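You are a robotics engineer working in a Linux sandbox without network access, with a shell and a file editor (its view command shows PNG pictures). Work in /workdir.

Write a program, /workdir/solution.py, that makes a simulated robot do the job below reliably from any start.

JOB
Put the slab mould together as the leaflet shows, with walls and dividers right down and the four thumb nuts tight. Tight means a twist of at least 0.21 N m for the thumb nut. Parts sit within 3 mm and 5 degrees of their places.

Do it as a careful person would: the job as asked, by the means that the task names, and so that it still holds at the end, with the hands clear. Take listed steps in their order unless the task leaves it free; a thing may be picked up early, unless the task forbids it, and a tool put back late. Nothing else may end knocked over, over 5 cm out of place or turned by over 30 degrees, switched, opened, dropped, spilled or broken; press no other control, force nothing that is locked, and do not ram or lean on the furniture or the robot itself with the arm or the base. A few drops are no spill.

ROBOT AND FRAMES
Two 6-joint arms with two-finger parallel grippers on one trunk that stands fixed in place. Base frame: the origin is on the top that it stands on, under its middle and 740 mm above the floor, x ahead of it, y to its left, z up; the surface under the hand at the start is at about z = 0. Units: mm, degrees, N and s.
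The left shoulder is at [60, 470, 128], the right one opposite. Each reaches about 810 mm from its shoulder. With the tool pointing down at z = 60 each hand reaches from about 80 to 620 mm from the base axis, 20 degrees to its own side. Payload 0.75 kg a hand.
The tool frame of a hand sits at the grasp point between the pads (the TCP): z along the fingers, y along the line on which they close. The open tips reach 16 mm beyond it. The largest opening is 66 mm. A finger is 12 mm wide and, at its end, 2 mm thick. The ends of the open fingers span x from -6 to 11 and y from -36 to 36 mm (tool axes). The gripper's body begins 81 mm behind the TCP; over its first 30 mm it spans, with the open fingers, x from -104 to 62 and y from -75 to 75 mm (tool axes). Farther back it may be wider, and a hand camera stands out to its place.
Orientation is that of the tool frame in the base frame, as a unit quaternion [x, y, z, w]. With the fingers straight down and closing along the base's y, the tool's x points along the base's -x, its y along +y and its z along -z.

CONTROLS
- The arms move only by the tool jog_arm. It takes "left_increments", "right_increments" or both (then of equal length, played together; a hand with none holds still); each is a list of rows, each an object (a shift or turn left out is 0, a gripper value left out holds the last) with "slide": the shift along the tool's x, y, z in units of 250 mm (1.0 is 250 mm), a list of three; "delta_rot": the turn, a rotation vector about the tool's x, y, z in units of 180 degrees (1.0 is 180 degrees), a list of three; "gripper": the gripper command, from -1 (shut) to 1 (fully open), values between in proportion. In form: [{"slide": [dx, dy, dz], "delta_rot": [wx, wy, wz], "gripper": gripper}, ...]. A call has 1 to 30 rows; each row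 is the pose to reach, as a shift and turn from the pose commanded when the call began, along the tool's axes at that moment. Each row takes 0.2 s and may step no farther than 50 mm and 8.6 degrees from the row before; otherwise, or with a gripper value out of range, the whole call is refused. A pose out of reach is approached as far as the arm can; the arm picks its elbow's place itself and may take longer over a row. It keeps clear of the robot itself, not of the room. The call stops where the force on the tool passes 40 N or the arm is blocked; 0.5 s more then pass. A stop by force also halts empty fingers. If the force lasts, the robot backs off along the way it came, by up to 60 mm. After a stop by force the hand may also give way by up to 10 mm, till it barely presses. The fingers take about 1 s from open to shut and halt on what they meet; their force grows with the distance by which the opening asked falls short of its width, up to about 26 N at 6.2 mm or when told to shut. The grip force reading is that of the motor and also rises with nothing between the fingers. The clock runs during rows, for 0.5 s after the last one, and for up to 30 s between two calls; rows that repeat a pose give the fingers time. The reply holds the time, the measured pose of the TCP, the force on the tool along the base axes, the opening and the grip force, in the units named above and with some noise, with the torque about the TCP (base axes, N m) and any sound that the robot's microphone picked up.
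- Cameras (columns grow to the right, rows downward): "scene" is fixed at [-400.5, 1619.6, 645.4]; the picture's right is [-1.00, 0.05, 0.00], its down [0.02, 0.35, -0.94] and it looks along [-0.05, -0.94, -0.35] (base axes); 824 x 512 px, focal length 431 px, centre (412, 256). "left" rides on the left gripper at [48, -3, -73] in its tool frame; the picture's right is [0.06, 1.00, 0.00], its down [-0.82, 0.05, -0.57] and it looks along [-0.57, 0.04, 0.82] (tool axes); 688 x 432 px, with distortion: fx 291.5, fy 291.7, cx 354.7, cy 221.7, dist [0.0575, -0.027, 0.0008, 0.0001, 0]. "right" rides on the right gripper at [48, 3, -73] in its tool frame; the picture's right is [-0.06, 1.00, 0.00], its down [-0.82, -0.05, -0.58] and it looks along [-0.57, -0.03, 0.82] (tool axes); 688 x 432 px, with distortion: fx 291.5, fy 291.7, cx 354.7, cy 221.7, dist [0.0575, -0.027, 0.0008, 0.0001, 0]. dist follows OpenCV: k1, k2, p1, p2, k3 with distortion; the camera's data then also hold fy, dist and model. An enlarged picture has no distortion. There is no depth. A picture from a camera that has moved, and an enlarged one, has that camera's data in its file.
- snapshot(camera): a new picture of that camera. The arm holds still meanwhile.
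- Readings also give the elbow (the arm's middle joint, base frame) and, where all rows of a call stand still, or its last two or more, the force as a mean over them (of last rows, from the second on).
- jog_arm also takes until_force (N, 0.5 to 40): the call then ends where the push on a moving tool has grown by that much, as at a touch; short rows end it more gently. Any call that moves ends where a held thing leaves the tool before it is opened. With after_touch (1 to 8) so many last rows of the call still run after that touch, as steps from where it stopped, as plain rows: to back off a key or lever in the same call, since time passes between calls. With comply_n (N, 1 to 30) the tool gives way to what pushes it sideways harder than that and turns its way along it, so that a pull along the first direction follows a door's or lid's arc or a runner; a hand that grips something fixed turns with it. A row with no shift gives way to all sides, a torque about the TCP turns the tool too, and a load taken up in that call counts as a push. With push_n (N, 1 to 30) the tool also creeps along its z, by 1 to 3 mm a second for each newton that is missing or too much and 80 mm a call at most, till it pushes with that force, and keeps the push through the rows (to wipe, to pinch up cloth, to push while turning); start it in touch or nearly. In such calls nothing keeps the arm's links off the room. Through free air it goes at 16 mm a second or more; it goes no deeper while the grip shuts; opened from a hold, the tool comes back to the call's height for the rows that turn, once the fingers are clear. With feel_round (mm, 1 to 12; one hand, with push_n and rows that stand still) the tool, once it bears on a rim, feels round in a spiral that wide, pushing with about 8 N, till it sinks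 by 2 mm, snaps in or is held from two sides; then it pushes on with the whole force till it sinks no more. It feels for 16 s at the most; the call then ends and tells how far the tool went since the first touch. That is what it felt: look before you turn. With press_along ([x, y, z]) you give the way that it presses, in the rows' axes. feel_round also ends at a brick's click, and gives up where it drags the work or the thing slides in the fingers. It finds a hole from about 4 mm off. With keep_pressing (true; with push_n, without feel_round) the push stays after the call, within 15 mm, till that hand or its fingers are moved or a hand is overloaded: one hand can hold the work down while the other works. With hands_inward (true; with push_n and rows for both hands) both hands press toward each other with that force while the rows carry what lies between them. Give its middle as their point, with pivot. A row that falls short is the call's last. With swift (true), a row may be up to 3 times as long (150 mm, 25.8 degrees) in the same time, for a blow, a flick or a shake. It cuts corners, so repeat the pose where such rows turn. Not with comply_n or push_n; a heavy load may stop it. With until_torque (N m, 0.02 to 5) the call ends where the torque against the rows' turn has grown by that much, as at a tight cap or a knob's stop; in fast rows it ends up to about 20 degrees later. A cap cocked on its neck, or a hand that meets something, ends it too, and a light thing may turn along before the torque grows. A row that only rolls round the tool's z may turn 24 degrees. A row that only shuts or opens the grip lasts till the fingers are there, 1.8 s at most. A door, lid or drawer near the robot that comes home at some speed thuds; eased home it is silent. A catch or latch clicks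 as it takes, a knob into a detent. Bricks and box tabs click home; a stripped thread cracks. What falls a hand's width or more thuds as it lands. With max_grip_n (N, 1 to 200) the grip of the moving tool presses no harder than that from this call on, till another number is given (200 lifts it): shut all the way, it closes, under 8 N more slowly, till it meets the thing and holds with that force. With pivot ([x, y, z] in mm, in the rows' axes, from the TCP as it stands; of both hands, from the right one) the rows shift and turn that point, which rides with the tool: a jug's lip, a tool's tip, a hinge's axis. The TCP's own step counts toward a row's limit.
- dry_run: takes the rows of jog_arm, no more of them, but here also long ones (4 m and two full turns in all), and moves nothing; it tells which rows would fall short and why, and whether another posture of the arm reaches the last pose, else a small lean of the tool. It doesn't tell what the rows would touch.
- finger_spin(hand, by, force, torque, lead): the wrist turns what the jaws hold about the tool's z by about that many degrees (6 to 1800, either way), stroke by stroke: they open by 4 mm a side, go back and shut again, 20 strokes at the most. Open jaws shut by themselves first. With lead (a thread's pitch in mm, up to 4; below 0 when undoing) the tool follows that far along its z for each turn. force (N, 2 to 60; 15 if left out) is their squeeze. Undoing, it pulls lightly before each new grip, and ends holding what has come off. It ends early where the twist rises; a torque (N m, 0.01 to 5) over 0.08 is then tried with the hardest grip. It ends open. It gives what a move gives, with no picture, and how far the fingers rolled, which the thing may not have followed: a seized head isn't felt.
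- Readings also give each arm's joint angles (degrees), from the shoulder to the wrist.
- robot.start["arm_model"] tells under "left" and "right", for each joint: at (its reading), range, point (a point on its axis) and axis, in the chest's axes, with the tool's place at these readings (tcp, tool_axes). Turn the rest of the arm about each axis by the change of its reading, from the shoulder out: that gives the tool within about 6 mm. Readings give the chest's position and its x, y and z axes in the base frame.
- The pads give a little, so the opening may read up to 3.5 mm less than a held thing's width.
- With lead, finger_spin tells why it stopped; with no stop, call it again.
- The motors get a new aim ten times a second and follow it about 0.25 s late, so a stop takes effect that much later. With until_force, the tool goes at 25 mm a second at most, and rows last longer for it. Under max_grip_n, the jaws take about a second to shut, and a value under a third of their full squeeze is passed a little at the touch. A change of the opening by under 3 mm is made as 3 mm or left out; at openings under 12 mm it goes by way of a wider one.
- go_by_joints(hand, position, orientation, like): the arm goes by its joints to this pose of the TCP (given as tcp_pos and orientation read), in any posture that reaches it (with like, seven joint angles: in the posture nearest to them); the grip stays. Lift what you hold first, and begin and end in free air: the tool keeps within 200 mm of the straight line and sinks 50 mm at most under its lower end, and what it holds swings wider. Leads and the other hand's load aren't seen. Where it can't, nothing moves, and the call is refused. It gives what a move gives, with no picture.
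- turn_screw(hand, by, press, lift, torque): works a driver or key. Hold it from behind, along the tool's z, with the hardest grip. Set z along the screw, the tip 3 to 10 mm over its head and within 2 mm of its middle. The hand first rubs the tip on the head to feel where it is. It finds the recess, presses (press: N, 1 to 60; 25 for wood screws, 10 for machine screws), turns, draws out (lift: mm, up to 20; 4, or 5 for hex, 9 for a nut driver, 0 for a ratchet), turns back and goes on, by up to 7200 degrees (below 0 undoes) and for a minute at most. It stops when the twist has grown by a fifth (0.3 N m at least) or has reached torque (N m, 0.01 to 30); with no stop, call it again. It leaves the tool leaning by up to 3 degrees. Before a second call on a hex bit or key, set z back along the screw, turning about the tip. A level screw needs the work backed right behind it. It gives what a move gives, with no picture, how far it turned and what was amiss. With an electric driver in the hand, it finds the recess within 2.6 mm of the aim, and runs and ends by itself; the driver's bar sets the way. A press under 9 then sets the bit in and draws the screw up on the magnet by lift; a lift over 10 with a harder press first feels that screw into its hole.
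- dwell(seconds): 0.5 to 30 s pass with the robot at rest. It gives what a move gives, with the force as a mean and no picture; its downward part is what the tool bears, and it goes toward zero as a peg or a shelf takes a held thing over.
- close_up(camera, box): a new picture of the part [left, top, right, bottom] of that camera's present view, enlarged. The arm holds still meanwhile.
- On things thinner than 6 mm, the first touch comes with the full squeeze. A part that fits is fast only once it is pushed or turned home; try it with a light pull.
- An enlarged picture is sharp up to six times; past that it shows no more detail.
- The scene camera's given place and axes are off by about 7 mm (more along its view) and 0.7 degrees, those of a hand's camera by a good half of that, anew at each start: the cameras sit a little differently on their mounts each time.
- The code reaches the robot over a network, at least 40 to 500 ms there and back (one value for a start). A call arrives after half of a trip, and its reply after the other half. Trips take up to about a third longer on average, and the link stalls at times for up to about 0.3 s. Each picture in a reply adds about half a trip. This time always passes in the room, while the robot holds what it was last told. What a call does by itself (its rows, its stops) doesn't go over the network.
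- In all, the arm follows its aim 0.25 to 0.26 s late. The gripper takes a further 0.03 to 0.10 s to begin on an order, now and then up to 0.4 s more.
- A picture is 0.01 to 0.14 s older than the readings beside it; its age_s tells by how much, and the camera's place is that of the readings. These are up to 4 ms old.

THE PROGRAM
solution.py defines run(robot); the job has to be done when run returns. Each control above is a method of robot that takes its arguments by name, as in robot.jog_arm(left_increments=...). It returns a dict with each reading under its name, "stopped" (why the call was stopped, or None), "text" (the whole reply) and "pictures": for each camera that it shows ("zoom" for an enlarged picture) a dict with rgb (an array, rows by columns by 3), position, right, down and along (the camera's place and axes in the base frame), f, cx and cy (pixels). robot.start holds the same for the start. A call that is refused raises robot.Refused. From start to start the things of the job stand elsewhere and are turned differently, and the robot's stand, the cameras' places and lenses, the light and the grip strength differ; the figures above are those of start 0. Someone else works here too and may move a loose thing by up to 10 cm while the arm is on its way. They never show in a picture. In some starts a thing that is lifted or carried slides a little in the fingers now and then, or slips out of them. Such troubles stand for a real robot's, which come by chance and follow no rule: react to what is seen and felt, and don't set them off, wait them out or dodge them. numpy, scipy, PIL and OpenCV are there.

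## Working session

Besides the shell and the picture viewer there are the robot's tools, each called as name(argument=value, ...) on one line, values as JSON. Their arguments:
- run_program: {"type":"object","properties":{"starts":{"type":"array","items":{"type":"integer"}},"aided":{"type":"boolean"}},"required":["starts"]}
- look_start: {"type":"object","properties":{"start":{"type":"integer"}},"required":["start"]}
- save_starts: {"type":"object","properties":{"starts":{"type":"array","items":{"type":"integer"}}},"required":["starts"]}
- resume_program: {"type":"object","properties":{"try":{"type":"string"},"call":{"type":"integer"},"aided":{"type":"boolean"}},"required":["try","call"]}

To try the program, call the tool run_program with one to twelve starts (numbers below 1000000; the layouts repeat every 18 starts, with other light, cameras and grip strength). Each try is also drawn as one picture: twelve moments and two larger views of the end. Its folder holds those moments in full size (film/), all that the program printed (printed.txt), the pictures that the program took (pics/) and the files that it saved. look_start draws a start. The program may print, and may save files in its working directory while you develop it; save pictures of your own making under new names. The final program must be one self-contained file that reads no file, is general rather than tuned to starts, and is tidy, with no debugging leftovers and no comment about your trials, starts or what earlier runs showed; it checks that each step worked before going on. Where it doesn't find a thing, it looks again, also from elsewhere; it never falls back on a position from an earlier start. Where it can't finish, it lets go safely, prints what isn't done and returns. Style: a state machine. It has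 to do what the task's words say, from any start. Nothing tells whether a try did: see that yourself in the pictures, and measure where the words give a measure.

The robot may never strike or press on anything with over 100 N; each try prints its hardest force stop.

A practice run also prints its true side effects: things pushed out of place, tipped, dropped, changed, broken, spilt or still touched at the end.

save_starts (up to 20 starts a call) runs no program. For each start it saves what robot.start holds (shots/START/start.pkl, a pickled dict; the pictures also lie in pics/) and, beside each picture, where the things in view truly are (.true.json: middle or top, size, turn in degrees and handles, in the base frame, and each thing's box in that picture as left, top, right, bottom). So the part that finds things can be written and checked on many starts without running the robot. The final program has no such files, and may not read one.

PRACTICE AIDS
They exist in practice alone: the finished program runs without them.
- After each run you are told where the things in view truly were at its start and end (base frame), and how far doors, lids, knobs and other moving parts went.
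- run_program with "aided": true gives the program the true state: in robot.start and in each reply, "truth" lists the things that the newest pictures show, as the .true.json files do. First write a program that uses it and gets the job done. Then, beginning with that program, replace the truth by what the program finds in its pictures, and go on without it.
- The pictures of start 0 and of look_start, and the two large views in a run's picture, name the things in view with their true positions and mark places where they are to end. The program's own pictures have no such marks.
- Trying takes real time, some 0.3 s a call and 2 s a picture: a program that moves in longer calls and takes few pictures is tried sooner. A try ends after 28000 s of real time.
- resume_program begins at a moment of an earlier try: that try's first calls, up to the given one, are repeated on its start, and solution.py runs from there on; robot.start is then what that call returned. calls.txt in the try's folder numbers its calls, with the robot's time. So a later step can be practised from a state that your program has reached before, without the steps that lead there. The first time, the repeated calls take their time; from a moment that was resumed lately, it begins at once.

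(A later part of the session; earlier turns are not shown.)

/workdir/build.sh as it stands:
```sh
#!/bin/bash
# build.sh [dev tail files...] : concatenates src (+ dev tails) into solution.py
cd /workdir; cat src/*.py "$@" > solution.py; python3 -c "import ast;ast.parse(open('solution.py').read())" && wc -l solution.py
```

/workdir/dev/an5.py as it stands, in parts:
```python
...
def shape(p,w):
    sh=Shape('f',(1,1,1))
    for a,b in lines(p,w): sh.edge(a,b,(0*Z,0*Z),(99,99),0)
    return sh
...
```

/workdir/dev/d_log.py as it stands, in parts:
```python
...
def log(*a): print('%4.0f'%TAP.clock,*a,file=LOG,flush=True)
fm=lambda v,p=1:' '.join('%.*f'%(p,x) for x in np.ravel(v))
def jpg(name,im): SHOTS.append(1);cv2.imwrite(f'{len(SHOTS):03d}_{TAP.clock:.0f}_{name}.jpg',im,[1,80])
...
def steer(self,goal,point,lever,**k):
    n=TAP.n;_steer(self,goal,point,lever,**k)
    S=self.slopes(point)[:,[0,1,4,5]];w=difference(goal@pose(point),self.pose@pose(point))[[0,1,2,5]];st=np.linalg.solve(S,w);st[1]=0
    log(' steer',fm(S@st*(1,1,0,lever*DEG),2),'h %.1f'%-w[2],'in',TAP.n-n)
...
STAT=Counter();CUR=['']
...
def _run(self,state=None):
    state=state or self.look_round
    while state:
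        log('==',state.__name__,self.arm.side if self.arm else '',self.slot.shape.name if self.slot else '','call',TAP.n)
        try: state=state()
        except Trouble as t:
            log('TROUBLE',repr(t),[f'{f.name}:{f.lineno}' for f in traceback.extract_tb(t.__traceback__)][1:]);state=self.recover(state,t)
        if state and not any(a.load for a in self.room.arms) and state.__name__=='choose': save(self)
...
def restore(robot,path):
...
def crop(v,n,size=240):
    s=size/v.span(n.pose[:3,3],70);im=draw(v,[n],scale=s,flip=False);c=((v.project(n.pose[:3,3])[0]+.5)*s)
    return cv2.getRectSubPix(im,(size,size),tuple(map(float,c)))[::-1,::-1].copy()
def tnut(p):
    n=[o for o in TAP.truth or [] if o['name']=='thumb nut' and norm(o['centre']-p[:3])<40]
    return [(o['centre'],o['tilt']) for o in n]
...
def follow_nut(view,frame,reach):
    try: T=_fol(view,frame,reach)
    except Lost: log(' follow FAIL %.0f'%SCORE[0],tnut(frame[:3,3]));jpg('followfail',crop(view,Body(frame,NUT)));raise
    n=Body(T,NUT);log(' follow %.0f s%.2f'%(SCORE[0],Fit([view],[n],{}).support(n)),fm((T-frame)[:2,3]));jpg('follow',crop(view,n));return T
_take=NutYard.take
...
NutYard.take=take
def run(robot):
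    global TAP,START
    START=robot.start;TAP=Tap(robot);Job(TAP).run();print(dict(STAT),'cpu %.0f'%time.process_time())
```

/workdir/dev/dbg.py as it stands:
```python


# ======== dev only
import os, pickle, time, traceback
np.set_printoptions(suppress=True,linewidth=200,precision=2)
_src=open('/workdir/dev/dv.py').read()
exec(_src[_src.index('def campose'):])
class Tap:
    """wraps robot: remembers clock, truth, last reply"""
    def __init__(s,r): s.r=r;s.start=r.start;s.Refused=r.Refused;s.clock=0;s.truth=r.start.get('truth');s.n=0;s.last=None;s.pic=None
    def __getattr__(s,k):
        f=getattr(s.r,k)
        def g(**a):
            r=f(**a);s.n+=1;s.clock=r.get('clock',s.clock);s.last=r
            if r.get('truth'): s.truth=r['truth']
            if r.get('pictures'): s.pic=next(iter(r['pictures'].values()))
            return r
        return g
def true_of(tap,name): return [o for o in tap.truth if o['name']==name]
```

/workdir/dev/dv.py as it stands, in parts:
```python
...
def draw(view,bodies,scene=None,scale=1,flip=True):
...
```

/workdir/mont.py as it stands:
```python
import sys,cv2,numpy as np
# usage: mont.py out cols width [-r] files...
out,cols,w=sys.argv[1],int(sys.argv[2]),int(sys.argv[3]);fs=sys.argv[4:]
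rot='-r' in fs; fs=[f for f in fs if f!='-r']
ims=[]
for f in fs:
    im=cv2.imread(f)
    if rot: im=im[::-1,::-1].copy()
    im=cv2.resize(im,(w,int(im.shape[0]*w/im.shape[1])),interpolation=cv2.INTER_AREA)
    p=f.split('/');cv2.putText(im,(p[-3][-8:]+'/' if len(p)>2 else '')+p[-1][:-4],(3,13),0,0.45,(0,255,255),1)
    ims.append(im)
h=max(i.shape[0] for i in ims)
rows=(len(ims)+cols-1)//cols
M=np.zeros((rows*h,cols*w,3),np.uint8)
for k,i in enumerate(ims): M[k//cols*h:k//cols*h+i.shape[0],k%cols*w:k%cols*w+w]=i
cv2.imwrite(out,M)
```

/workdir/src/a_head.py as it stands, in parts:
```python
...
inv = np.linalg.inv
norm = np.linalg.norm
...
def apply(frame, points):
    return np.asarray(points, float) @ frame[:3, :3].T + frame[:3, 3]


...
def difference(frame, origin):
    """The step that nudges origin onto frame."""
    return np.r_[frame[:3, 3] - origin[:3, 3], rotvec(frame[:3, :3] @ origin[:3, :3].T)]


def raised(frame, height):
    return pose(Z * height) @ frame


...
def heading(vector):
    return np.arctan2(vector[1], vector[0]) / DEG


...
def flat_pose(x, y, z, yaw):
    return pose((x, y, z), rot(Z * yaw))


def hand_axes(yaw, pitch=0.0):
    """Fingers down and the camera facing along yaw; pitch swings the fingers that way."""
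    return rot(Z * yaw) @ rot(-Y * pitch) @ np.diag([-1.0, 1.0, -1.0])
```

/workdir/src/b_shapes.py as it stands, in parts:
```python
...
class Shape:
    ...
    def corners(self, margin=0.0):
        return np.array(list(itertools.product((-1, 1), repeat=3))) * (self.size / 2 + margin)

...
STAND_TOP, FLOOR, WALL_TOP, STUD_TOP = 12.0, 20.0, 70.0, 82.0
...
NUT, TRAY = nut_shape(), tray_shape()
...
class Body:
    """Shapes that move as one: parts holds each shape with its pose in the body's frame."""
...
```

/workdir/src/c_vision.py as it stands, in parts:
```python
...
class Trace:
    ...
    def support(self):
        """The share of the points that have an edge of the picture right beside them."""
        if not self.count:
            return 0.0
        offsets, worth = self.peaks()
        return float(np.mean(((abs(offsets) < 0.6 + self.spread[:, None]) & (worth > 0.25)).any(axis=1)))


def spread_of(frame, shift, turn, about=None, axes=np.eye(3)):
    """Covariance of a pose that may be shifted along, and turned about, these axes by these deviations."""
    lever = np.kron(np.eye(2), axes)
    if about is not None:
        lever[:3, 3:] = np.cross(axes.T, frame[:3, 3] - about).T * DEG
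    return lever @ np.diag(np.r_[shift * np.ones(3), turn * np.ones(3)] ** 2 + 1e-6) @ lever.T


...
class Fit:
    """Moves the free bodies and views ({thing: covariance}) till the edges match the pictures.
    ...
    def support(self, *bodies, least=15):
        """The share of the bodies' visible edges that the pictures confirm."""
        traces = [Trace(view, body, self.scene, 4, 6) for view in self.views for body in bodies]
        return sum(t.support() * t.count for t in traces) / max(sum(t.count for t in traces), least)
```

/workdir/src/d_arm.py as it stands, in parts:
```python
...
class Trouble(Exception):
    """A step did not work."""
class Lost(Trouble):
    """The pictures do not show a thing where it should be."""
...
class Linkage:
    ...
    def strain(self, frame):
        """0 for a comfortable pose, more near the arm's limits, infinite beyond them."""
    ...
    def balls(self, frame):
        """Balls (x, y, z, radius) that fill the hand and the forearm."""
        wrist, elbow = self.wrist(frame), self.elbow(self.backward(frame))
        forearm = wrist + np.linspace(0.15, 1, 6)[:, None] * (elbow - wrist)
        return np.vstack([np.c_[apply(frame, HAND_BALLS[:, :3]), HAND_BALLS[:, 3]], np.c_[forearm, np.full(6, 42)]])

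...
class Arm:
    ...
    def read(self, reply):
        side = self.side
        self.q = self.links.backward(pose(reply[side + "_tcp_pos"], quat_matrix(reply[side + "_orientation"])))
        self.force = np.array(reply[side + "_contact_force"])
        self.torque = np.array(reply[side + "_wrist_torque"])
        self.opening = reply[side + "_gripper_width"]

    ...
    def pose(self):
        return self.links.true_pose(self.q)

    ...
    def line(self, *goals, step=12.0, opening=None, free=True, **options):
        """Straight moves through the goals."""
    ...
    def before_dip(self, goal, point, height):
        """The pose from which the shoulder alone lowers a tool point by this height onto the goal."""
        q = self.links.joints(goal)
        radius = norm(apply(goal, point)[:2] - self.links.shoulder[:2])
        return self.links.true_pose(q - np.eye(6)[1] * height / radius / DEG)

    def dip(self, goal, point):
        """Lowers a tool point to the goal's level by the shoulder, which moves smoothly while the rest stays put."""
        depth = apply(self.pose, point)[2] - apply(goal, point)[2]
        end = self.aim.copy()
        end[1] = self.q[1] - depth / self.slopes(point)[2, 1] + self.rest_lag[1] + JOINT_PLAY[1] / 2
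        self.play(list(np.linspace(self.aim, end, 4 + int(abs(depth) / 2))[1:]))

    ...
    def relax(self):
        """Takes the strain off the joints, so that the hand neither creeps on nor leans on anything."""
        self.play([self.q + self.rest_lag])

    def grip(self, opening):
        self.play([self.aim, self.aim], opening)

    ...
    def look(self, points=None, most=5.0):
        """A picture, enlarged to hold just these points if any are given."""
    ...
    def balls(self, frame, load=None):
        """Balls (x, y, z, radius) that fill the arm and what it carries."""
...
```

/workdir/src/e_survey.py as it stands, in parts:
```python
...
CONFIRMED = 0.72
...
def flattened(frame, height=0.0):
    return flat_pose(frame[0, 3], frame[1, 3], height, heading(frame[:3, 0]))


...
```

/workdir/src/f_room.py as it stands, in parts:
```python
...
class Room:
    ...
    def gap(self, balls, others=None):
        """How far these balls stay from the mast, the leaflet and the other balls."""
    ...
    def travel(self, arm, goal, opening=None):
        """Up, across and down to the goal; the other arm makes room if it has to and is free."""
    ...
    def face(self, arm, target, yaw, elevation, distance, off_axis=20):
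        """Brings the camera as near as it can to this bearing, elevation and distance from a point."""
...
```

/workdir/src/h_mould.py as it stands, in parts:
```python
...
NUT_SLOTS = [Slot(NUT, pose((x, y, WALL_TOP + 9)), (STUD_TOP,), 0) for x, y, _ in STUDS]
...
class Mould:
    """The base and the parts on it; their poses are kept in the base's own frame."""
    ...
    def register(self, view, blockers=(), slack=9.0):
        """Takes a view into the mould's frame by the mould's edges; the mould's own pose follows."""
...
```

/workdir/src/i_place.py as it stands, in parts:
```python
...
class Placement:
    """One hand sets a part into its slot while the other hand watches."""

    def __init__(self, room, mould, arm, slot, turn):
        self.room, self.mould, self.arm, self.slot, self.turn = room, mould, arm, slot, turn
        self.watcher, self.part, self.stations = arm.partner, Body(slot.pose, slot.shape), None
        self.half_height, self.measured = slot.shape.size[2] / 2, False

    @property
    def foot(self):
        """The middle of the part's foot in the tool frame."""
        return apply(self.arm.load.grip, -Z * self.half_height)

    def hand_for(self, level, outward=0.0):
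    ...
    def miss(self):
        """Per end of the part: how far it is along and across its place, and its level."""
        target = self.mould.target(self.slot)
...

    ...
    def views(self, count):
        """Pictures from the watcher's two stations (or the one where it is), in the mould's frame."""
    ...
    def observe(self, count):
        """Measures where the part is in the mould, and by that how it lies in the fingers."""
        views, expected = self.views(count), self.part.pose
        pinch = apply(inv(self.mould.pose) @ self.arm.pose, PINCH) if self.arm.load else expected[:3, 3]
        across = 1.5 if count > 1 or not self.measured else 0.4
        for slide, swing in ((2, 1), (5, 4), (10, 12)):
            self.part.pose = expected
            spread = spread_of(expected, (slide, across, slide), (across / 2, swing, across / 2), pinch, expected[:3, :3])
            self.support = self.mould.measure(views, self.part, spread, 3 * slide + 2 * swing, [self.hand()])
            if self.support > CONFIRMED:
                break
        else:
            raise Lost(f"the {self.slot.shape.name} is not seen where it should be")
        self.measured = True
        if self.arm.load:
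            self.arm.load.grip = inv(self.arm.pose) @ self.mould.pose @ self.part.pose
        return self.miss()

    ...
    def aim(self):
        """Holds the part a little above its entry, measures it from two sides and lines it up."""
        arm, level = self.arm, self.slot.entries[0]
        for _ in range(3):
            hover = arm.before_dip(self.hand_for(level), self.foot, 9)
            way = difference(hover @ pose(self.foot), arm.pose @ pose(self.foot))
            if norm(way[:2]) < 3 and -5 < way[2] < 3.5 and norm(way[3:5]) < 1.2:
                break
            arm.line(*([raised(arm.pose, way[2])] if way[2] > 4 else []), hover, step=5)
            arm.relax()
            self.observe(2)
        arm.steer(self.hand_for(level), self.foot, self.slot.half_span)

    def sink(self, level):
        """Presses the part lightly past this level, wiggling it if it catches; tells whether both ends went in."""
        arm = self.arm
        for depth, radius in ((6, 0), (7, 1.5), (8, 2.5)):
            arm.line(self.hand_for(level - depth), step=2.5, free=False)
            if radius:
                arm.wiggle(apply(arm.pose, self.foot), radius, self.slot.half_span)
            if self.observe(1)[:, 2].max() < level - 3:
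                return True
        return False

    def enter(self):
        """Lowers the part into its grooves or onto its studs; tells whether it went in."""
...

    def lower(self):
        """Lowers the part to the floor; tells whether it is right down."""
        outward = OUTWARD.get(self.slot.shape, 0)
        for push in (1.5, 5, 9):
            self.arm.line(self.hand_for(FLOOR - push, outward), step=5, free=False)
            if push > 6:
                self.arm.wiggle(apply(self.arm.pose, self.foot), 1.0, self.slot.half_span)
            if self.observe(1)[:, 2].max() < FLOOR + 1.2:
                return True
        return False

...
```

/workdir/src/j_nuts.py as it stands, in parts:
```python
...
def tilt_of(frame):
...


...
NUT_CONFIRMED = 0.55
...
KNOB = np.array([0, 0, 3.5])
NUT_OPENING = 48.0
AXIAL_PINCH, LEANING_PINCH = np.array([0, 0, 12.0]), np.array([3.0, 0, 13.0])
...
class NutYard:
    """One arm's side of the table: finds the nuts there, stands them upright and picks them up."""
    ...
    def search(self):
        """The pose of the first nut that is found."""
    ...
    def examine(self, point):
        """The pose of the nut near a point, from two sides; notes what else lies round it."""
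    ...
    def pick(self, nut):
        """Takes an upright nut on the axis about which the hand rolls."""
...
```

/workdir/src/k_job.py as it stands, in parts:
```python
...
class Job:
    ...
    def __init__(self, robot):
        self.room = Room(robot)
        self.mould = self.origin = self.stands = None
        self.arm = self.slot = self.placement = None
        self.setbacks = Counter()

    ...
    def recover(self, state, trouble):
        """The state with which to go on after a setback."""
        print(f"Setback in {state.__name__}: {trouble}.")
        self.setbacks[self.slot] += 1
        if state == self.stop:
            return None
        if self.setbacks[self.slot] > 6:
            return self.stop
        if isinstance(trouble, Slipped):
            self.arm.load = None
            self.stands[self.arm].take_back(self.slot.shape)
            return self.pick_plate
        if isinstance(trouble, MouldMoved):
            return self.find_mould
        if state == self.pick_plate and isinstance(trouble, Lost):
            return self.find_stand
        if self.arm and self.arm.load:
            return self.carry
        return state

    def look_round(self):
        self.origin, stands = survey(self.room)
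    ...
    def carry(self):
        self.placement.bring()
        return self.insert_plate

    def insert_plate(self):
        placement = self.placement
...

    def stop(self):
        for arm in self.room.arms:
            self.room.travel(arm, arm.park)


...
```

```bash
cd /workdir/runs/016_start0 && cut -c1-200 log.txt
```

```text
 682  read 41 s0.91 225 465 9 t180 h0 [([226.0, 464.0, 9.0], 180)]
 688  follow 21 s0.75 1.2 -1.9
 693  follow 15 s0.67 -0.1 -0.2
 695  follow 15 s0.67 -0.2 0.1
 700  took pitch -30 yaw -60 off 1.3 0.0 0.7 w 26.3
 723  read 18 s0.74 336 399 26 t90 h-94 [([336.0, 399.0, 26.0], 90)]
 732  follow 16 s0.55 0.9 -1.9
 736  follow 22 s0.72 -0.1 -0.2
 739  follow 19 s0.70 -0.1 0.1
 744  took pitch -30 yaw -94 off 1.5 -0.0 1.4 w 26.3
 771  read 18 s0.81 325 350 21 t0 h0 [([325.0, 349.0, 21.0], 0)]
 771 call 51
 777  follow 21 s0.93 0.7 -0.9
 781  follow 22 s0.79 -0.4 -0.2
 790  steer 0.40 -0.08 0.00 0.01 h 9.3 in 5
 793  follow 18 s0.71 0.2 -0.3
 797  took pitch -0 yaw -30 off -1.0 0.0 -0.1 w 26.6
 797 grip -1.0 0.0 15.4
 807  obs1 s0.71 -1.2 0.6 100.0 | -1.2 0.6 100.0 Fz -3 su -0.3 0.8 0.8 -0.2 -0.2
 807 grip -0.2 -0.3 15.6
 815  obs2 s0.69 -5.9 -2.8 91.8 | -5.9 -2.8 91.8 Fz -2 su -0.7 -1.1 -1.1 -0.1 -0.1
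 815 grip -1.2 -0.5 16.2 0.016 -0.000 -1.000
 821  steer 0.31 0.19 -0.00 0.14 h 9.9 in 3
 824  obs1 s0.65 -0.5 -0.0 76.2 | -0.5 -0.0 76.2 Fz 2 su -0.2 0.3 0.3 -0.0 -0.0
 828 call 80
 828 start q5 140.9 lag -0.2 foot 118.8 -75.7 76.2 F -1 2 4 Tz -0.02 w 26.3 
 840 end q5 -138.2 lag -1.1 foot 119.4 -76.1 74.9 F 1 1 4 Tz 0.05 w 26.3 [([206.0, 153.0, 84.0], -43.0)]
 861 end q5 -138.0 lag -1.2 foot 120.9 -76.5 71.1 F 0 1 -1 Tz 0.05 w 26.9 [([206.0, 153.0, 83.0], 44.0)]
 883 end q5 -138.2 lag -1.0 foot 122.9 -78.7 70.2 F 1 -3 4 Tz 0.09 w 27.2 [([206.0, 155.0, 83.0], 131.0)]
 905 end q5 -138.1 lag -1.1 foot 121.1 -78.2 69.3 F 1 2 0 Tz 0.04 w 27.4 [([206.0, 155.0, 82.0], -144.0)]
 926 end q5 -138.1 lag -1.2 foot 120.5 -78.1 68.8 F 2 -3 0 Tz 0.03 w 26.9 [([206.0, 155.0, 81.0], -64.0)]
 948 end q5 -137.9 lag -1.3 foot 121.5 -78.3 68.7 F -2 3 0 Tz 0.05 w 26.6 [([206.0, 155.0, 80.0], 18.0)]
 969 end q5 -138.2 lag -1.1 foot 121.4 -78.4 67.4 F -1 3 -1 Tz 0.08 w 26.6 [([206.0, 155.0, 80.0], 107.0)]
 993  STOP left stopped in row 14 (left hand): the torque grew by the amount asked; the commanded pose is now the measured one 206 153 92 []
 993 end q5 -112.5 lag 0.0 foot 121.7 -78.0 66.6 F 3 -4 3 Tz -0.15 w 26.6 [([206.0, 155.0, 79.0], -133.0)]
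 993 None
 995 hard q5 -112.0 lag -0.6 foot 121.6 -78.0 66.6 F 2 -4 2 Tz -0.19 w 26.3 
 996 end q5 -113.0 lag -3.5 foot 121.7 -78.0 66.6 F -0 2 -2 Tz 0.32 w 26.3 [([206.0, 155.0, 79.0], -134.0)]
 997 tight q5 -116.2 lag -4.3 foot 121.5 -78.1 66.6 F -1 4 -2 Tz 0.31 w 26.3 
 998 tight q5 -120.2 lag -4.3 foot 121.5 -78.1 66.6 F -4 7 -3 Tz 0.41 w 26.3 
1000 tight q5 -123.8 lag -4.7 foot 120.9 -78.5 66.5 F -1 2 0 Tz 0.54 w 26.6 
1001 end q5 -128.1 lag -4.4 foot 120.2 -78.7 66.5 F -2 4 -4 Tz 0.49 w 26.6 [([206.0, 155.0, 79.0], -143.0)]
1002 tight q5 -131.8 lag -4.7 foot 119.3 -79.1 66.5 F 0 2 -3 Tz 0.43 w 26.9 
1003 tight q5 -136.6 lag -4.0 foot 118.3 -79.4 66.6 F 1 1 -3 Tz 0.38 w 26.9 
1004 tight q5 -140.2 lag -4.3 foot 117.7 -79.6 66.6 F 2 0 -4 Tz 0.40 w 26.6 
1006 end q5 -145.0 lag -3.6 foot 117.4 -79.4 66.5 F 3 -2 -2 Tz 0.31 w 26.3 [([206.0, 157.0, 79.0], -146.0)]
1008 end q5 -146.9 lag -1.6 foot 119.4 -78.1 66.5 F 2 -2 -1 Tz -0.07 w 48.2 [([206.0, 157.0, 79.0], -146.0)]
1033  read 14 s0.41 413 457 14 t90 h-6 [([413.0, 456.0, 14.0], 90)]
1040  follow 13 s0.61 0.8 -1.0
1044  follow 10 s0.53 -0.6 0.3
1047  follow 10 s0.56 0.1 -0.3
1052  took pitch -30 yaw -6 off 1.0 0.0 -1.9 w 26.3
1076  read 18 s0.67 326 351 21 t0 h0 [([327.0, 350.0, 21.0], 0)]
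1076 call 184
1083  follow 22 s0.91 1.7 -1.3
1087  follow 22 s0.79 -1.1 0.4
1094  steer -0.42 -0.18 -0.00 -0.01 h 9.0 in 4
1096  follow 18 s0.73 0.1 -0.1
1101  took pitch -0 yaw -30 off -0.4 0.0 -0.7 w 26.3
1101 grip -0.4 0.0 14.8
1109  obs1 s0.65 -9.7 8.6 94.5 | -9.7 8.6 94.5 Fz -4 su -4.0 3.5 3.5 -1.5 -1.5
1109 grip 2.2 -4.6 16.4
1116  obs2 s0.64 -5.9 1.5 87.6 | -5.9 1.5 87.6 Fz -1 su -0.2 -0.9 -0.9 -0.5 -0.5
1116 grip 1.1 -3.5 17.5 0.012 -0.006 -1.000
1131  steer -0.49 -0.06 -0.00 0.05 h 8.1 in 8
1134  obs1 s0.52 0.5 -1.3 75.6 | 0.5 -1.3 75.6 Fz 4 su -0.2 0.5 0.5 -0.3 -0.3
1139 call 217
1139 start q5 141.7 lag -1.2 foot 119.9 74.4 75.6 F -2 9 4 Tz -0.02 w 26.3 
1145 end q5 -137.9 lag -1.6 foot 119.8 68.5 73.7 F -0 3 6 Tz -0.01 w 26.3 [([168.0, 11.0, 84.0], 157.0)]
1163 end q5 -138.0 lag -1.5 foot 120.0 68.4 68.0 F -2 5 1 Tz 0.01 w 26.9 [([168.0, 11.0, 83.0], -119.0)]
1180 end q5 -137.7 lag -1.8 foot 120.3 67.9 66.4 F -2 9 0 Tz 0.04 w 27.4 [([168.0, 11.0, 83.0], -38.0)]
1197 end q5 -137.9 lag -1.7 foot 120.5 67.7 66.0 F 2 -4 4 Tz 0.01 w 26.6 [([168.0, 11.0, 82.0], 40.0)]
1215 end q5 -137.7 lag -1.8 foot 119.6 68.4 64.7 F 2 -3 0 Tz 0.04 w 26.6 [([168.0, 11.0, 81.0], 128.0)]
1230 end q5 -137.6 lag -1.9 foot 120.3 67.9 64.3 F -1 3 -0 Tz 0.05 w 26.6 [([168.0, 12.0, 80.0], -144.0)]
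1247 end q5 -137.5 lag -2.0 foot 120.1 67.7 63.6 F 0 3 0 Tz 0.07 w 26.6 [([168.0, 12.0, 80.0], -56.0)]
1263 end q5 -137.1 lag -2.4 foot 116.1 67.0 62.9 F -1 7 -0 Tz 0.13 w 25.5 [([166.0, 16.0, 79.0], 68.0)]
1277  STOP left stopped in row 3 (left hand): the held thing left the tool; the commanded pose is now the measured one 154 8 89 []
```

```bash
cd /workdir
python3 - <<'E'
s=open('src/j_nuts.py').read()
s+='''

# ---------------------------------------------------------------------------- screwing a nut on

THREAD_TOP, THREAD_PITCH = 76.0, 1.0
TWIST_WANTED, TWIST_NEEDED = 0.36, 0.29


def roll_room(room, arm, point):
    """The upright hand's pose at a point from which it can roll farthest clockwise, and how far."""
    others, best, run = arm.partner.balls(arm.partner.park), [], []
    for roll in range(-150, 151, 10):
        hand = pose(point, hand_axes(heading(point - arm.links.shoulder) - roll))
        free = np.isfinite(arm.links.strain(hand)) and room.gap(arm.links.balls(hand), others) > 8
        run = run + [hand] if free else []
        best = max(best, run, key=len)
    return (best[0], 10 * len(best) - 10) if len(best) > 6 else (None, 0)


class NutPlacement(Placement):
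    """Sets a nut on its stud and screws it down, stroke by stroke."""

    least_support = NUT_CONFIRMED - 0.1

    def __init__(self, room, mould, arm, slot):
        hand, self.sweep = roll_room(room, arm, apply(mould.pose, slot.pose[:3, 3] + 20 * Z))
        if not self.sweep:
            raise Trouble(f"the {arm.side} hand has no room at the stud")
        turn = flat_pose(0, 0, 0, heading((inv(mould.pose) @ hand @ arm.load.grip)[:3, 0]))
        super().__init__(room, mould, arm, slot, turn)
        self.turned, self.rolled = 0.0, 0.0

    def stroke(self):
        """Turns the gripped nut as far as the hand has room; tells whether the twist rose on the way."""
        arm, before = self.arm, self.arm.q[5]
        try:
            return not arm.roll(self.sweep - self.rolled, step=8, until_torque=0.12)
        finally:
            self.rolled += abs(arm.q[5] - before)
            self.turned += abs(arm.q[5] - before)

    def catch_thread(self):
        """Presses the nut lightly on the thread and gives it its first stroke."""
        arm = self.arm
        self.room.travel(self.watcher, self.watcher.park)
        arm.relax()
        arm.dip(raised(arm.pose, -2), self.foot)
        self.stroke()
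        self.part.pose = arm.pose @ arm.load.grip
        arm.load = None

    def regrip(self):
        """Opens, rolls back, centres the hand on the nut by its own camera and grips again."""
        arm = self.arm
        arm.grip(NUT_OPENING)
        arm.roll(-self.rolled)
        self.rolled = 0.0
        level = max(THREAD_TOP - THREAD_PITCH * self.turned / 360, WALL_TOP) + self.half_height
        nut = self.part.pose = follow_nut(arm.look(), pose((*self.part.pose[:2, 3], level)), 7)
        hand = pose(apply(nut, KNOB) + AXIAL_PINCH[2] * Z, hand_axes(heading(-arm.pose[:3, 0])))
        way = difference(hand @ pose(AXIAL_PINCH), arm.pose @ pose(AXIAL_PINCH))
        if way[2] > 2.5 or norm(way[:2]) > 4:
            arm.line(raised(hand, 10), arm.before_dip(hand, AXIAL_PINCH, 5), step=5)
        if way[2] > 2.5 or norm(way[:2]) > 1.3:
            arm.steer(hand, AXIAL_PINCH, 5, tries=5)
        if (arm.pose - hand)[2, 3] > 1:
            arm.dip(hand, AXIAL_PINCH)
        arm.grip(23)
        if not 24.5 < arm.opening < 29:
            raise Lost("the nut is not between the fingers")

    def tighten(self):
        """Twists the nut in small steps with the hardest grip; gives the greatest twist that was felt."""
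        arm, twist = self.arm, 0.0
        arm.grip(0)
        for _ in range(12):
            arm.roll(2.5)
            self.rolled += 2.5
            twist = max(twist, arm.torque[2])
            if twist > TWIST_WANTED:
                break
        return twist

    def inspect(self):
        """Draws the hand up and measures how far the nut stands above the wall."""
        arm, mould, self.part.pose = self.arm, self.mould, self.slot.pose
        arm.grip(NUT_OPENING)
        stud = apply(mould.pose, self.slot.pose[:3, 3])
        self.room.face(arm, stud - 15 * Z, heading(stud - arm.links.shoulder), 45, 230, off_axis=17)
        view = arm.look(stud + NUT.corners(50), most=2.0)
        reckoned = view.pose
        mould.register(view, [self.part])
        mould.pose = flattened(reckoned @ inv(view.pose))
        if mould.measure([view], self.part, spread_of(self.part.pose, (0.2, 0.2, 3), 0.5), 8) < self.least_support:
            raise Lost("the nut is not seen on its stud")
        return self.miss()[0, 2] - WALL_TOP
'''
open('src/j_nuts.py','w').write(s)
s=open('src/i_place.py').read()
s=s.replace('''hand watches."""

    def __init__''','''hand watches."""

    least_support = CONFIRMED

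    def __init__''').replace("if self.support > CONFIRMED:","if self.support > self.least_support:")
s=s.replace("self.half_height, self.measured = slot.shape.size[2] / 2, False","self.half_height, self.lever, self.measured = slot.shape.size[2] / 2, max(slot.half_span, 8), False")
s=s.replace("self.foot, self.slot.half_span)","self.foot, self.lever)").replace("radius, self.slot.half_span)","radius, self.lever)").replace("1.0, self.slot.half_span)","1.0, self.lever)")
open('src/i_place.py','w').write(s)
s=open('src/k_job.py').read()
s=s.replace('''                return self.pick_plate
        return self.stop
''','''                return self.pick_plate
        left, right = (arm.links.shoulder for arm in self.room.arms)
        studs = {slot: apply(self.origin, slot.pose[:3, 3]) for slot in NUT_SLOTS}
        slots = sorted(NUT_SLOTS, key=lambda slot: norm(studs[slot] - left) - norm(studs[slot] - right))
        for index in (0, 3, 1, 2):
            if slots[index] not in self.mould.parts:
                self.arm, self.slot = self.room.arms[index // 2], slots[index]
                return self.find_nut
        return self.stop
''')
s=s.replace('''        return self.insert_plate

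''','''        return self.start_nut if self.slot.shape is NUT else self.insert_plate

''')
s=s.replace('''    def stop(self):''','''    def find_nut(self):
        self.yard = NutYard(self.room, self.arm, self.stands[self.arm])
        self.nut = self.yard.search()
        return self.turn_nut if tilt_of(self.nut) else self.pick_nut

    def turn_nut(self):
        self.nut = self.yard.examine(self.yard.turn(self.nut))
        return self.turn_nut if tilt_of(self.nut) else self.pick_nut

    def pick_nut(self):
        self.yard.pick(self.nut)
        self.placement = NutPlacement(self.room, self.mould, self.arm, self.slot)
        return self.carry

    def start_nut(self):
        placement = self.placement
        for _ in range(4):
            placement.aim()
            if placement.enter():
                placement.catch_thread()
                return self.run_nut_down
        raise Trouble("the nut does not go onto its stud")

    def run_nut_down(self):
        placement = self.placement
        if placement.turned > 360 * 12:
            raise Trouble("the nut does not get tight")
        placement.regrip()
        return self.tighten_nut if placement.stroke() else self.run_nut_down

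    def tighten_nut(self):
        if self.placement.rolled > self.placement.sweep - 25:
            self.placement.regrip()
        return self.check_nut if self.placement.tighten() > TWIST_NEEDED else self.run_nut_down

    def check_nut(self):
        if self.placement.inspect() > 1.5:
            raise Trouble("the nut is tight but not down")
        self.placement.part.pose = self.placement.part.seat = self.slot.pose
        self.mould.parts[self.slot] = self.placement.part
        print("A thumb nut is tight.")
        return self.choose

    def stop(self):''')
s=s.replace("self.arm = self.slot = self.placement = None","self.arm = self.slot = self.placement = self.yard = self.nut = None")
s=s.replace('''        if isinstance(trouble, Slipped):
''','''        if state in (self.run_nut_down, self.tighten_nut, self.check_nut):
            return self.run_nut_down if state != self.check_nut else state
        if self.slot and self.slot.shape is NUT and (isinstance(trouble, Slipped) or not self.arm.load):
            self.arm.load = None
            return self.find_nut
        if isinstance(trouble, Slipped):
''')
open('src/k_job.py','w').write(s)
s=open('dev/d_log.py').read()
s=s.replace("def run(robot):","""def wrapm(cls,name,f):
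    old=getattr(cls,name)
    def new(self,*a,**k): n=TAP.n;r=old(self,*a,**k);f(self,r,TAP.n-n);return r
    setattr(cls,name,new)
wrapm(NutPlacement,'stroke',lambda s,r,n:log(' stroke',r,'turned %.0f'%s.turned,'F',fm(s.arm.force,0),'Tz %.2f'%s.arm.torque[2],'w',s.arm.opening,'dz %.1f'%(s.arm.pose[2,3]-s.part.pose[2,3])))
wrapm(NutPlacement,'tighten',lambda s,r,n:log(' tighten %.2f'%r,'in',n,'grip',TAP.last[s.arm.side+'_grasp_force']))
wrapm(NutPlacement,'inspect',lambda s,r,n:log(' inspect %.1f'%r,tnut(apply(s.mould.pose,s.slot.pose[:3,3]))))
_meas=Mould.measure
def measure(self,views,part,*a):
    r=_meas(self,views,part,*a)
    if len(a)==2: jpg('insp',draw(views[0],[part,*self.bodies]))
    return r
Mould.measure=measure
def run(robot):""")
s=s.replace("        log('==',state.__name__","        if state.__name__!='run_nut_down' or last!=state: log('==',state.__name__").replace("        try: state=state()\n","        last=state\n        try: state=state()\n").replace("    state=state or self.look_round\n","    state=state or self.look_round;last=None\n")
s=s.replace("n=Body(T,NUT);log(' follow %.0f s%.2f'%(SCORE[0],Fit([view],[n],{}).support(n)),fm((T-frame)[:2,3]));jpg('follow',crop(view,n));return T","n=Body(T,NUT);log(' follow %.0f s%.2f'%(SCORE[0],Fit([view],[n],{}).support(n)),fm((T-frame)[:2,3]));jpg('follow',crop(view,n));return T")
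open('dev/d_log.py','w').write(s)
E
cat > dev/p_resume.py <<'E'
def run(robot):
    job=restore(robot,RESUME);job.run(job.choose);print(dict(STAT),'cpu %.0f'%time.process_time())
E
cat > res.sh <<'E'
#!/bin/bash
# res.sh try call : dev build that resumes from that try's saved state
cd /workdir; echo "RESUME='/workdir/runs/$1/state_$2.pkl'" > dev/_r.py; ./build.sh dev/dbg.py dev/d_log.py dev/_r.py dev/p_resume.py
E
chmod +x res.sh; ./res.sh 012_start13 340
```

```text
2277 solution.py
```

resume_program(try="012_start13", call=340, aided=true)

```text
start 13: the program ran to its end; ended at 1333 s after 397 calls; force stops 0; side effects: none; picture: runs/017_start13/film.png
truly, at the start (base frame, mm): mould base middle [308.0, 13.0, 41.0], turned -94.0 degrees; side wall middle [327.0, 342.0, 37.0], turned 176.0 degrees; end wall middle [323.0, 291.0, 37.0], turned 176.0 degrees; long divider middle [320.0, 247.0, 43.0], turned 176.0 degrees; short divider middle [317.0, 208.0, 43.0], turned 176.0 degrees; side wall middle [334.0, -317.0, 37.0], turned -1.0 degrees; end wall middle [335.0, -266.0, 37.0], turned -1.0 degrees; long divider middle [336.0, -222.0, 43.0], turned -1.0 degrees; short divider middle [336.0, -182.0, 43.0], turned -1.0 degrees; thumb nut middle [300.0, 442.0, 14.0], turned -179.0 degrees; thumb nut middle [223.0, -368.0, 9.0], turned 164.0 degrees; thumb nut middle [365.0, 394.0, 21.0], turned 86.0 degrees; thumb nut middle [368.0, -371.0, 21.0], turned 89.0 degrees; plate stand middle [335.0, -273.0, 13.0], turned -91.0 degrees; plate stand middle [324.0, 298.0, 13.0], turned -94.0 degrees; slab mould leaflet middle [575.0, 21.0, 133.0], turned -83.0 degrees
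truly, at the end (base frame, mm): mould base middle [301.0, 15.0, 41.0], turned -92.0 degrees; side wall middle [377.0, 13.0, 45.0], turned 88.0 degrees; end wall middle [305.0, 118.0, 45.0], turned 178.0 degrees; long divider middle [325.0, 15.0, 51.0], turned 88.0 degrees; short divider middle [303.0, 48.0, 51.0], turned 178.0 degrees; side wall middle [225.0, 17.0, 45.0], turned -92.0 degrees; end wall middle [300.0, -89.0, 45.0], turned -1.0 degrees; long divider middle [279.0, 16.0, 51.0], turned 88.0 degrees; short divider middle [301.0, -17.0, 51.0], turned -2.0 degrees; thumb nut middle [229.0, 136.0, 79.0], turned 6.0 degrees; thumb nut middle [223.0, -368.0, 9.0], turned 164.0 degrees; thumb nut middle [380.0, 132.0, 80.0], turned -155.0 degrees; thumb nut middle [223.0, -102.0, 79.0], turned -78.0 degrees; plate stand middle [335.0, -274.0, 13.0], turned -91.0 degrees; plate stand middle [324.0, 298.0, 13.0], turned -94.0 degrees; face cloth middle [311.0, -557.0, 20.0], its own corners [[330.0, -484.0, 5.0], [255.0, -546.0, 3.0], [289.0, -701.0, 3.0], [407.0, -496.0, 5.0]], 35% lying open
A thumb nut is tight.
A thumb nut is tight.
Setback in run_nut_down: the nut is not where it was.
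Setback in run_nut_down: the nut is not where it was.
Setback in run_nut_down: the nut is not where it was.
Setback in run_nut_down: the nut is not where it was.
Setback in run_nut_down: the nut is not where it was.
Setback in run_nut_down: the nut is not where it was.
Setback in run_nut_down: the nut is not where it was.
{} cpu 17
```

```bash
cd /workdir/runs/017_start13 && cut -c1-150 log.txt | head -190
```

```text
 561 == choose   call 2
 561 == find_nut left thumb nut call 2
 578  read 14 s0.63 294 442 14 t90 h92 [([300.0, 442.0, 14.0], 90)]
 578 == turn_nut left thumb nut call 9
 588  follow 17 s0.61 0.4 0.2
 592  follow 12 s0.47 -0.2 -0.2
 594  follow 12 s0.49 0.0 0.1
 596  follow 16 s0.54 0.1 0.1
 598  follow 12 s0.52 0.1 0.1
 602  took pitch -45 yaw 92 off -2.2 0.0 -1.9 w 26.3
 624  read 23 s0.41 321 324 21 t0 h0 [([326.0, 322.0, 21.0], 0)]
 624 == pick_nut left thumb nut call 36
 630  follow 26 s0.88 -0.1 -0.6
 633  follow 16 s0.62 0.2 0.2
 638  steer 0.11 0.20 0.00 -0.03 h 9.7 in 3
 640  follow 13 s0.63 0.0 -0.1
 644  took pitch -0 yaw -30 off -1.7 0.0 -1.1 w 26.1
 644 == carry left thumb nut call 49
 652  obs1 s0.69 -2.3 -1.6 102.8 | -2.3 -1.6 102.8 Fz -2 su -1.6 -1.2 -1.2 0.7 0.7
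 652 == start_nut left thumb nut call 52
 658  obs2 s0.70 0.1 -1.5 92.3 | 0.1 -1.5 92.3 Fz -2 su -1.0 0.9 0.9 1.1 1.1
 666  steer -0.32 -0.03 -0.00 0.05 h 10.6 in 5
 670  obs1 s0.76 -0.9 -0.1 76.6 | -0.9 -0.1 76.6 Fz 14 su -0.8 -0.1 -0.1 0.4 0.4
 686  stroke False turned 299 F -1 2 7 Tz 0.00 w 26.1 dz 11.8
 686 == run_nut_down left thumb nut call 70
 691  follow 17 s0.75 -2.8 1.0
 701  steer 0.85 0.07 0.00 0.02 h 5.1 in 5
 715  stroke False turned 599 F 1 -2 2 Tz 0.02 w 26.3 dz 13.8
 721  follow 19 s0.84 0.0 -0.0
 724  steer 0.16 0.29 -0.00 -0.07 h -1.6 in 2
 738  stroke False turned 899 F -2 3 1 Tz 0.01 w 26.3 dz 13.3
 744  follow 18 s0.80 -0.3 0.1
 751  steer 0.53 1.69 -0.00 -0.04 h -1.8 in 5
 765  stroke False turned 1198 F 0 0 -1 Tz 0.00 w 26.5 dz 13.1
 771  follow 19 s0.81 -0.1 -0.2
 783  stroke False turned 1498 F 2 -4 0 Tz 0.02 w 26.5 dz 13.5
 789  follow 19 s0.80 -0.4 0.2
 797  steer 0.82 -0.28 -0.00 -0.05 h -1.2 in 5
 810  stroke False turned 1797 F 2 -3 0 Tz 0.02 w 26.3 dz 13.8
 816  follow 18 s0.76 -0.5 0.1
 820  steer -0.07 0.07 0.00 -0.06 h -0.6 in 3
 834  stroke False turned 2096 F 1 -2 -0 Tz 0.07 w 26.3 dz 14.7
 840  follow 20 s0.75 -0.1 0.2
 846  STOP left stopped in row 9 (left hand): the torque grew by the amount asked; the commanded pose is now the measured one 235 140 95 []
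 846  stroke True turned 2158 F -2 4 0 Tz -0.30 w 26.5 dz 15.7
 846 == tighten_nut left thumb nut call 140
 850  tighten 0.40 in 5 grip 27.9
 850 == check_nut left thumb nut call 145
 856  inspect 0.7 [([240.0, 138.0, 79.0], 0)]
 856 == choose left thumb nut call 149
 856 == find_nut right thumb nut call 149
 869  read 28 s0.48 365 -372 21 t0 h0 [([367.0, -372.0, 21.0], 0)]
 869 == pick_nut right thumb nut call 155
 875  follow 21 s0.89 0.8 0.4
 878  follow 23 s0.83 -0.2 0.2
 880  follow 23 s0.84 0.1 -0.4
 882  follow 25 s0.84 -0.1 0.1
 885  steer 0.15 -0.27 0.00 0.05 h 9.6 in 2
 887  follow 20 s0.78 -0.3 -0.0
 892  took pitch -0 yaw 15 off -0.1 -0.0 -1.6 w 25.9
 892 == carry right thumb nut call 173
 904  obs1 s0.74 1.8 0.3 101.0 | 1.8 0.3 101.0 Fz -4 su 2.4 0.9 0.9 -0.4 -0.4
 904 == start_nut right thumb nut call 177
 910  obs2 s0.66 1.8 -2.6 92.0 | 1.8 -2.6 92.0 Fz -0 su 1.4 -0.9 -0.9 0.6 0.6
 915  steer 0.02 0.22 0.00 -0.03 h 9.9 in 3
 918  obs1 s0.63 -0.3 0.4 75.9 | -0.3 0.4 75.9 Fz 11 su -0.2 0.4 0.4 0.0 0.0
 935  stroke False turned 300 F 2 2 7 Tz 0.06 w 26.1 dz 12.7
 935 == run_nut_down right thumb nut call 193
 941  follow 22 s0.85 2.8 -1.5
 948  steer -0.11 0.21 0.00 -0.00 h 5.5 in 4
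 962  stroke False turned 599 F 3 2 6 Tz 0.07 w 26.3 dz 13.3
 968  follow 22 s0.87 -0.3 -0.5
 972  steer -0.22 -0.09 -0.00 -0.01 h -2.0 in 3
 984  stroke False turned 899 F 1 2 1 Tz 0.03 w 26.3 dz 12.7
 990  follow 24 s0.84 -0.0 -0.1
 994  steer -0.18 0.29 -0.00 -0.03 h -2.1 in 3
1008  stroke False turned 1199 F -1 -4 -1 Tz -0.01 w 26.3 dz 12.4
1014  follow 22 s0.88 -0.2 -0.6
1022  steer -0.43 0.76 -0.00 -0.02 h -1.9 in 5
1034  stroke False turned 1498 F 4 5 0 Tz 0.11 w 26.3 dz 13.2
1040  follow 21 s0.83 -0.3 -1.1
1052  stroke False turned 1798 F 2 0 0 Tz -0.03 w 26.3 dz 13.5
1058  follow 22 s0.87 -0.1 -0.1
1070  stroke False turned 2097 F 4 6 2 Tz -0.01 w 26.5 dz 14.3
1076  follow 22 s0.87 -0.2 -0.8
1081  STOP right stopped in row 10 (right hand): the torque grew by the amount asked; the commanded pose is now the measured one 218 -103 94 []
1081  stroke True turned 2165 F -0 1 0 Tz -0.31 w 26.3 dz 15.3
1081 == tighten_nut right thumb nut call 258
1084  tighten 0.38 in 3 grip 32.7
1084 == check_nut right thumb nut call 261
1090  inspect -0.2 [([222.0, -103.0, 79.0], 0)]
1090 == choose right thumb nut call 265
1090 == find_nut left thumb nut call 265
1104  read 21 s0.32 359 395 21 t0 h0 [([365.0, 393.0, 21.0], 0)]
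1104 == pick_nut left thumb nut call 271
1109  follow 22 s0.81 0.4 -0.6
1112  follow 15 s0.61 0.1 0.2
1117  steer -0.05 -0.06 -0.00 -0.00 h 7.3 in 3
1119  follow 9 s0.51 -0.1 0.2
1123  took pitch -0 yaw -15 off -0.6 0.0 -0.9 w 26.3
1123 == carry left thumb nut call 284
1130  obs1 s0.69 -1.2 -2.5 97.9 | -1.2 -2.5 97.9 Fz -2 su 0.3 -1.3 -1.3 -0.5 -0.5
1130 == start_nut left thumb nut call 287
1137  obs2 s0.68 -0.1 -1.9 87.4 | -0.1 -1.9 87.4 Fz -2 su -0.2 0.1 0.1 0.2 0.2
1142  obs2 s0.60 -0.4 -2.8 90.5 | -0.4 -2.8 90.5 Fz -3 su -1.2 -0.7 -0.7 1.6 1.6
1154  steer 0.45 0.37 0.00 0.02 h 9.2 in 8
1158  obs1 s0.65 -0.3 0.3 75.9 | -0.3 0.3 75.9 Fz 3 su 0.6 0.6 0.6 -1.1 -1.1
1175  stroke False turned 300 F -6 7 4 Tz -0.03 w 26.1 dz 14.3
1175 == run_nut_down left thumb nut call 313
1181  follow 13 s0.47 -0.4 0.3
1190  steer -0.15 -1.55 0.00 0.01 h 2.3 in 5
1205  stroke False turned 599 F 0 -2 8 Tz 0.07 w 26.3 dz 12.7
1211  follow 17 s0.47 -2.2 1.1
1217  steer 0.13 0.41 -0.00 -0.02 h 3.8 in 3
1233  stroke False turned 899 F 0 0 1 Tz 0.05 w 26.5 dz 14.0
1238  follow 12 s0.47 -0.3 0.6
1246  steer -0.06 1.35 -0.00 -0.04 h -1.4 in 5
1257  stroke False turned 1199 F -5 5 -1 Tz 0.03 w 26.5 dz 13.2
1263  follow 16 s0.43 -1.6 1.1
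1269  steer -0.55 0.01 0.00 -0.04 h -0.9 in 4
1282  stroke False turned 1498 F -5 4 -0 Tz 0.03 w 26.5 dz 13.7
1288  follow 17 s0.44 -1.3 1.0
1293  steer -0.13 -0.26 -0.00 -0.05 h -1.1 in 3
1306  stroke False turned 1797 F -1 1 2 Tz 0.09 w 26.3 dz 14.0
1312  follow FAIL 17 [([380.0, 132.0, 80.0], 0)]
1312 TROUBLE Lost('the nut is not where it was') ['run_nut_down:2121', 'regrip:1894', 'follow_nut:2251', 'follow_nut:1673']
1314  follow FAIL 16 [([380.0, 132.0, 80.0], 0)]
1314 TROUBLE Lost('the nut is not where it was') ['run_nut_down:2121', 'regrip:1894', 'follow_nut:2251', 'follow_nut:1673']
1316  follow FAIL 17 [([380.0, 132.0, 80.0], 0)]
1316 TROUBLE Lost('the nut is not where it was') ['run_nut_down:2121', 'regrip:1894', 'follow_nut:2251', 'follow_nut:1673']
1318  follow FAIL 16 [([380.0, 132.0, 80.0], 0)]
1318 TROUBLE Lost('the nut is not where it was') ['run_nut_down:2121', 'regrip:1894', 'follow_nut:2251', 'follow_nut:1673']
1321  follow FAIL 17 [([380.0, 132.0, 80.0], 0)]
1321 TROUBLE Lost('the nut is not where it was') ['run_nut_down:2121', 'regrip:1894', 'follow_nut:2251', 'follow_nut:1673']
1323  follow FAIL 17 [([380.0, 132.0, 80.0], 0)]
1323 TROUBLE Lost('the nut is not where it was') ['run_nut_down:2121', 'regrip:1894', 'follow_nut:2251', 'follow_nut:1673']
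1325  follow FAIL 17 [([380.0, 132.0, 80.0], 0)]
1325 TROUBLE Lost('the nut is not where it was') ['run_nut_down:2121', 'regrip:1894', 'follow_nut:2251', 'follow_nut:1673']
1325 == stop left thumb nut call 394
```

```bash
cd /workdir/runs/017_start13 && python3 ../../mont.py ../../v/a.png 6 260 $(ls *follow.jpg | sed -n '2p;4p;7p;10p;30p;33p;35p') $(ls *followfail.jpg | head -1) $(ls *read.jpg) && python3 ../../mont.py ../../v/b.png 3 520 $(ls *insp.jpg) $(ls *_o.jpg | tail -1); ls *.pkl
```

```text
read_155.pkl
read_271.pkl
read_36.pkl
read_9.pkl
state_149.pkl
state_265.pkl
```

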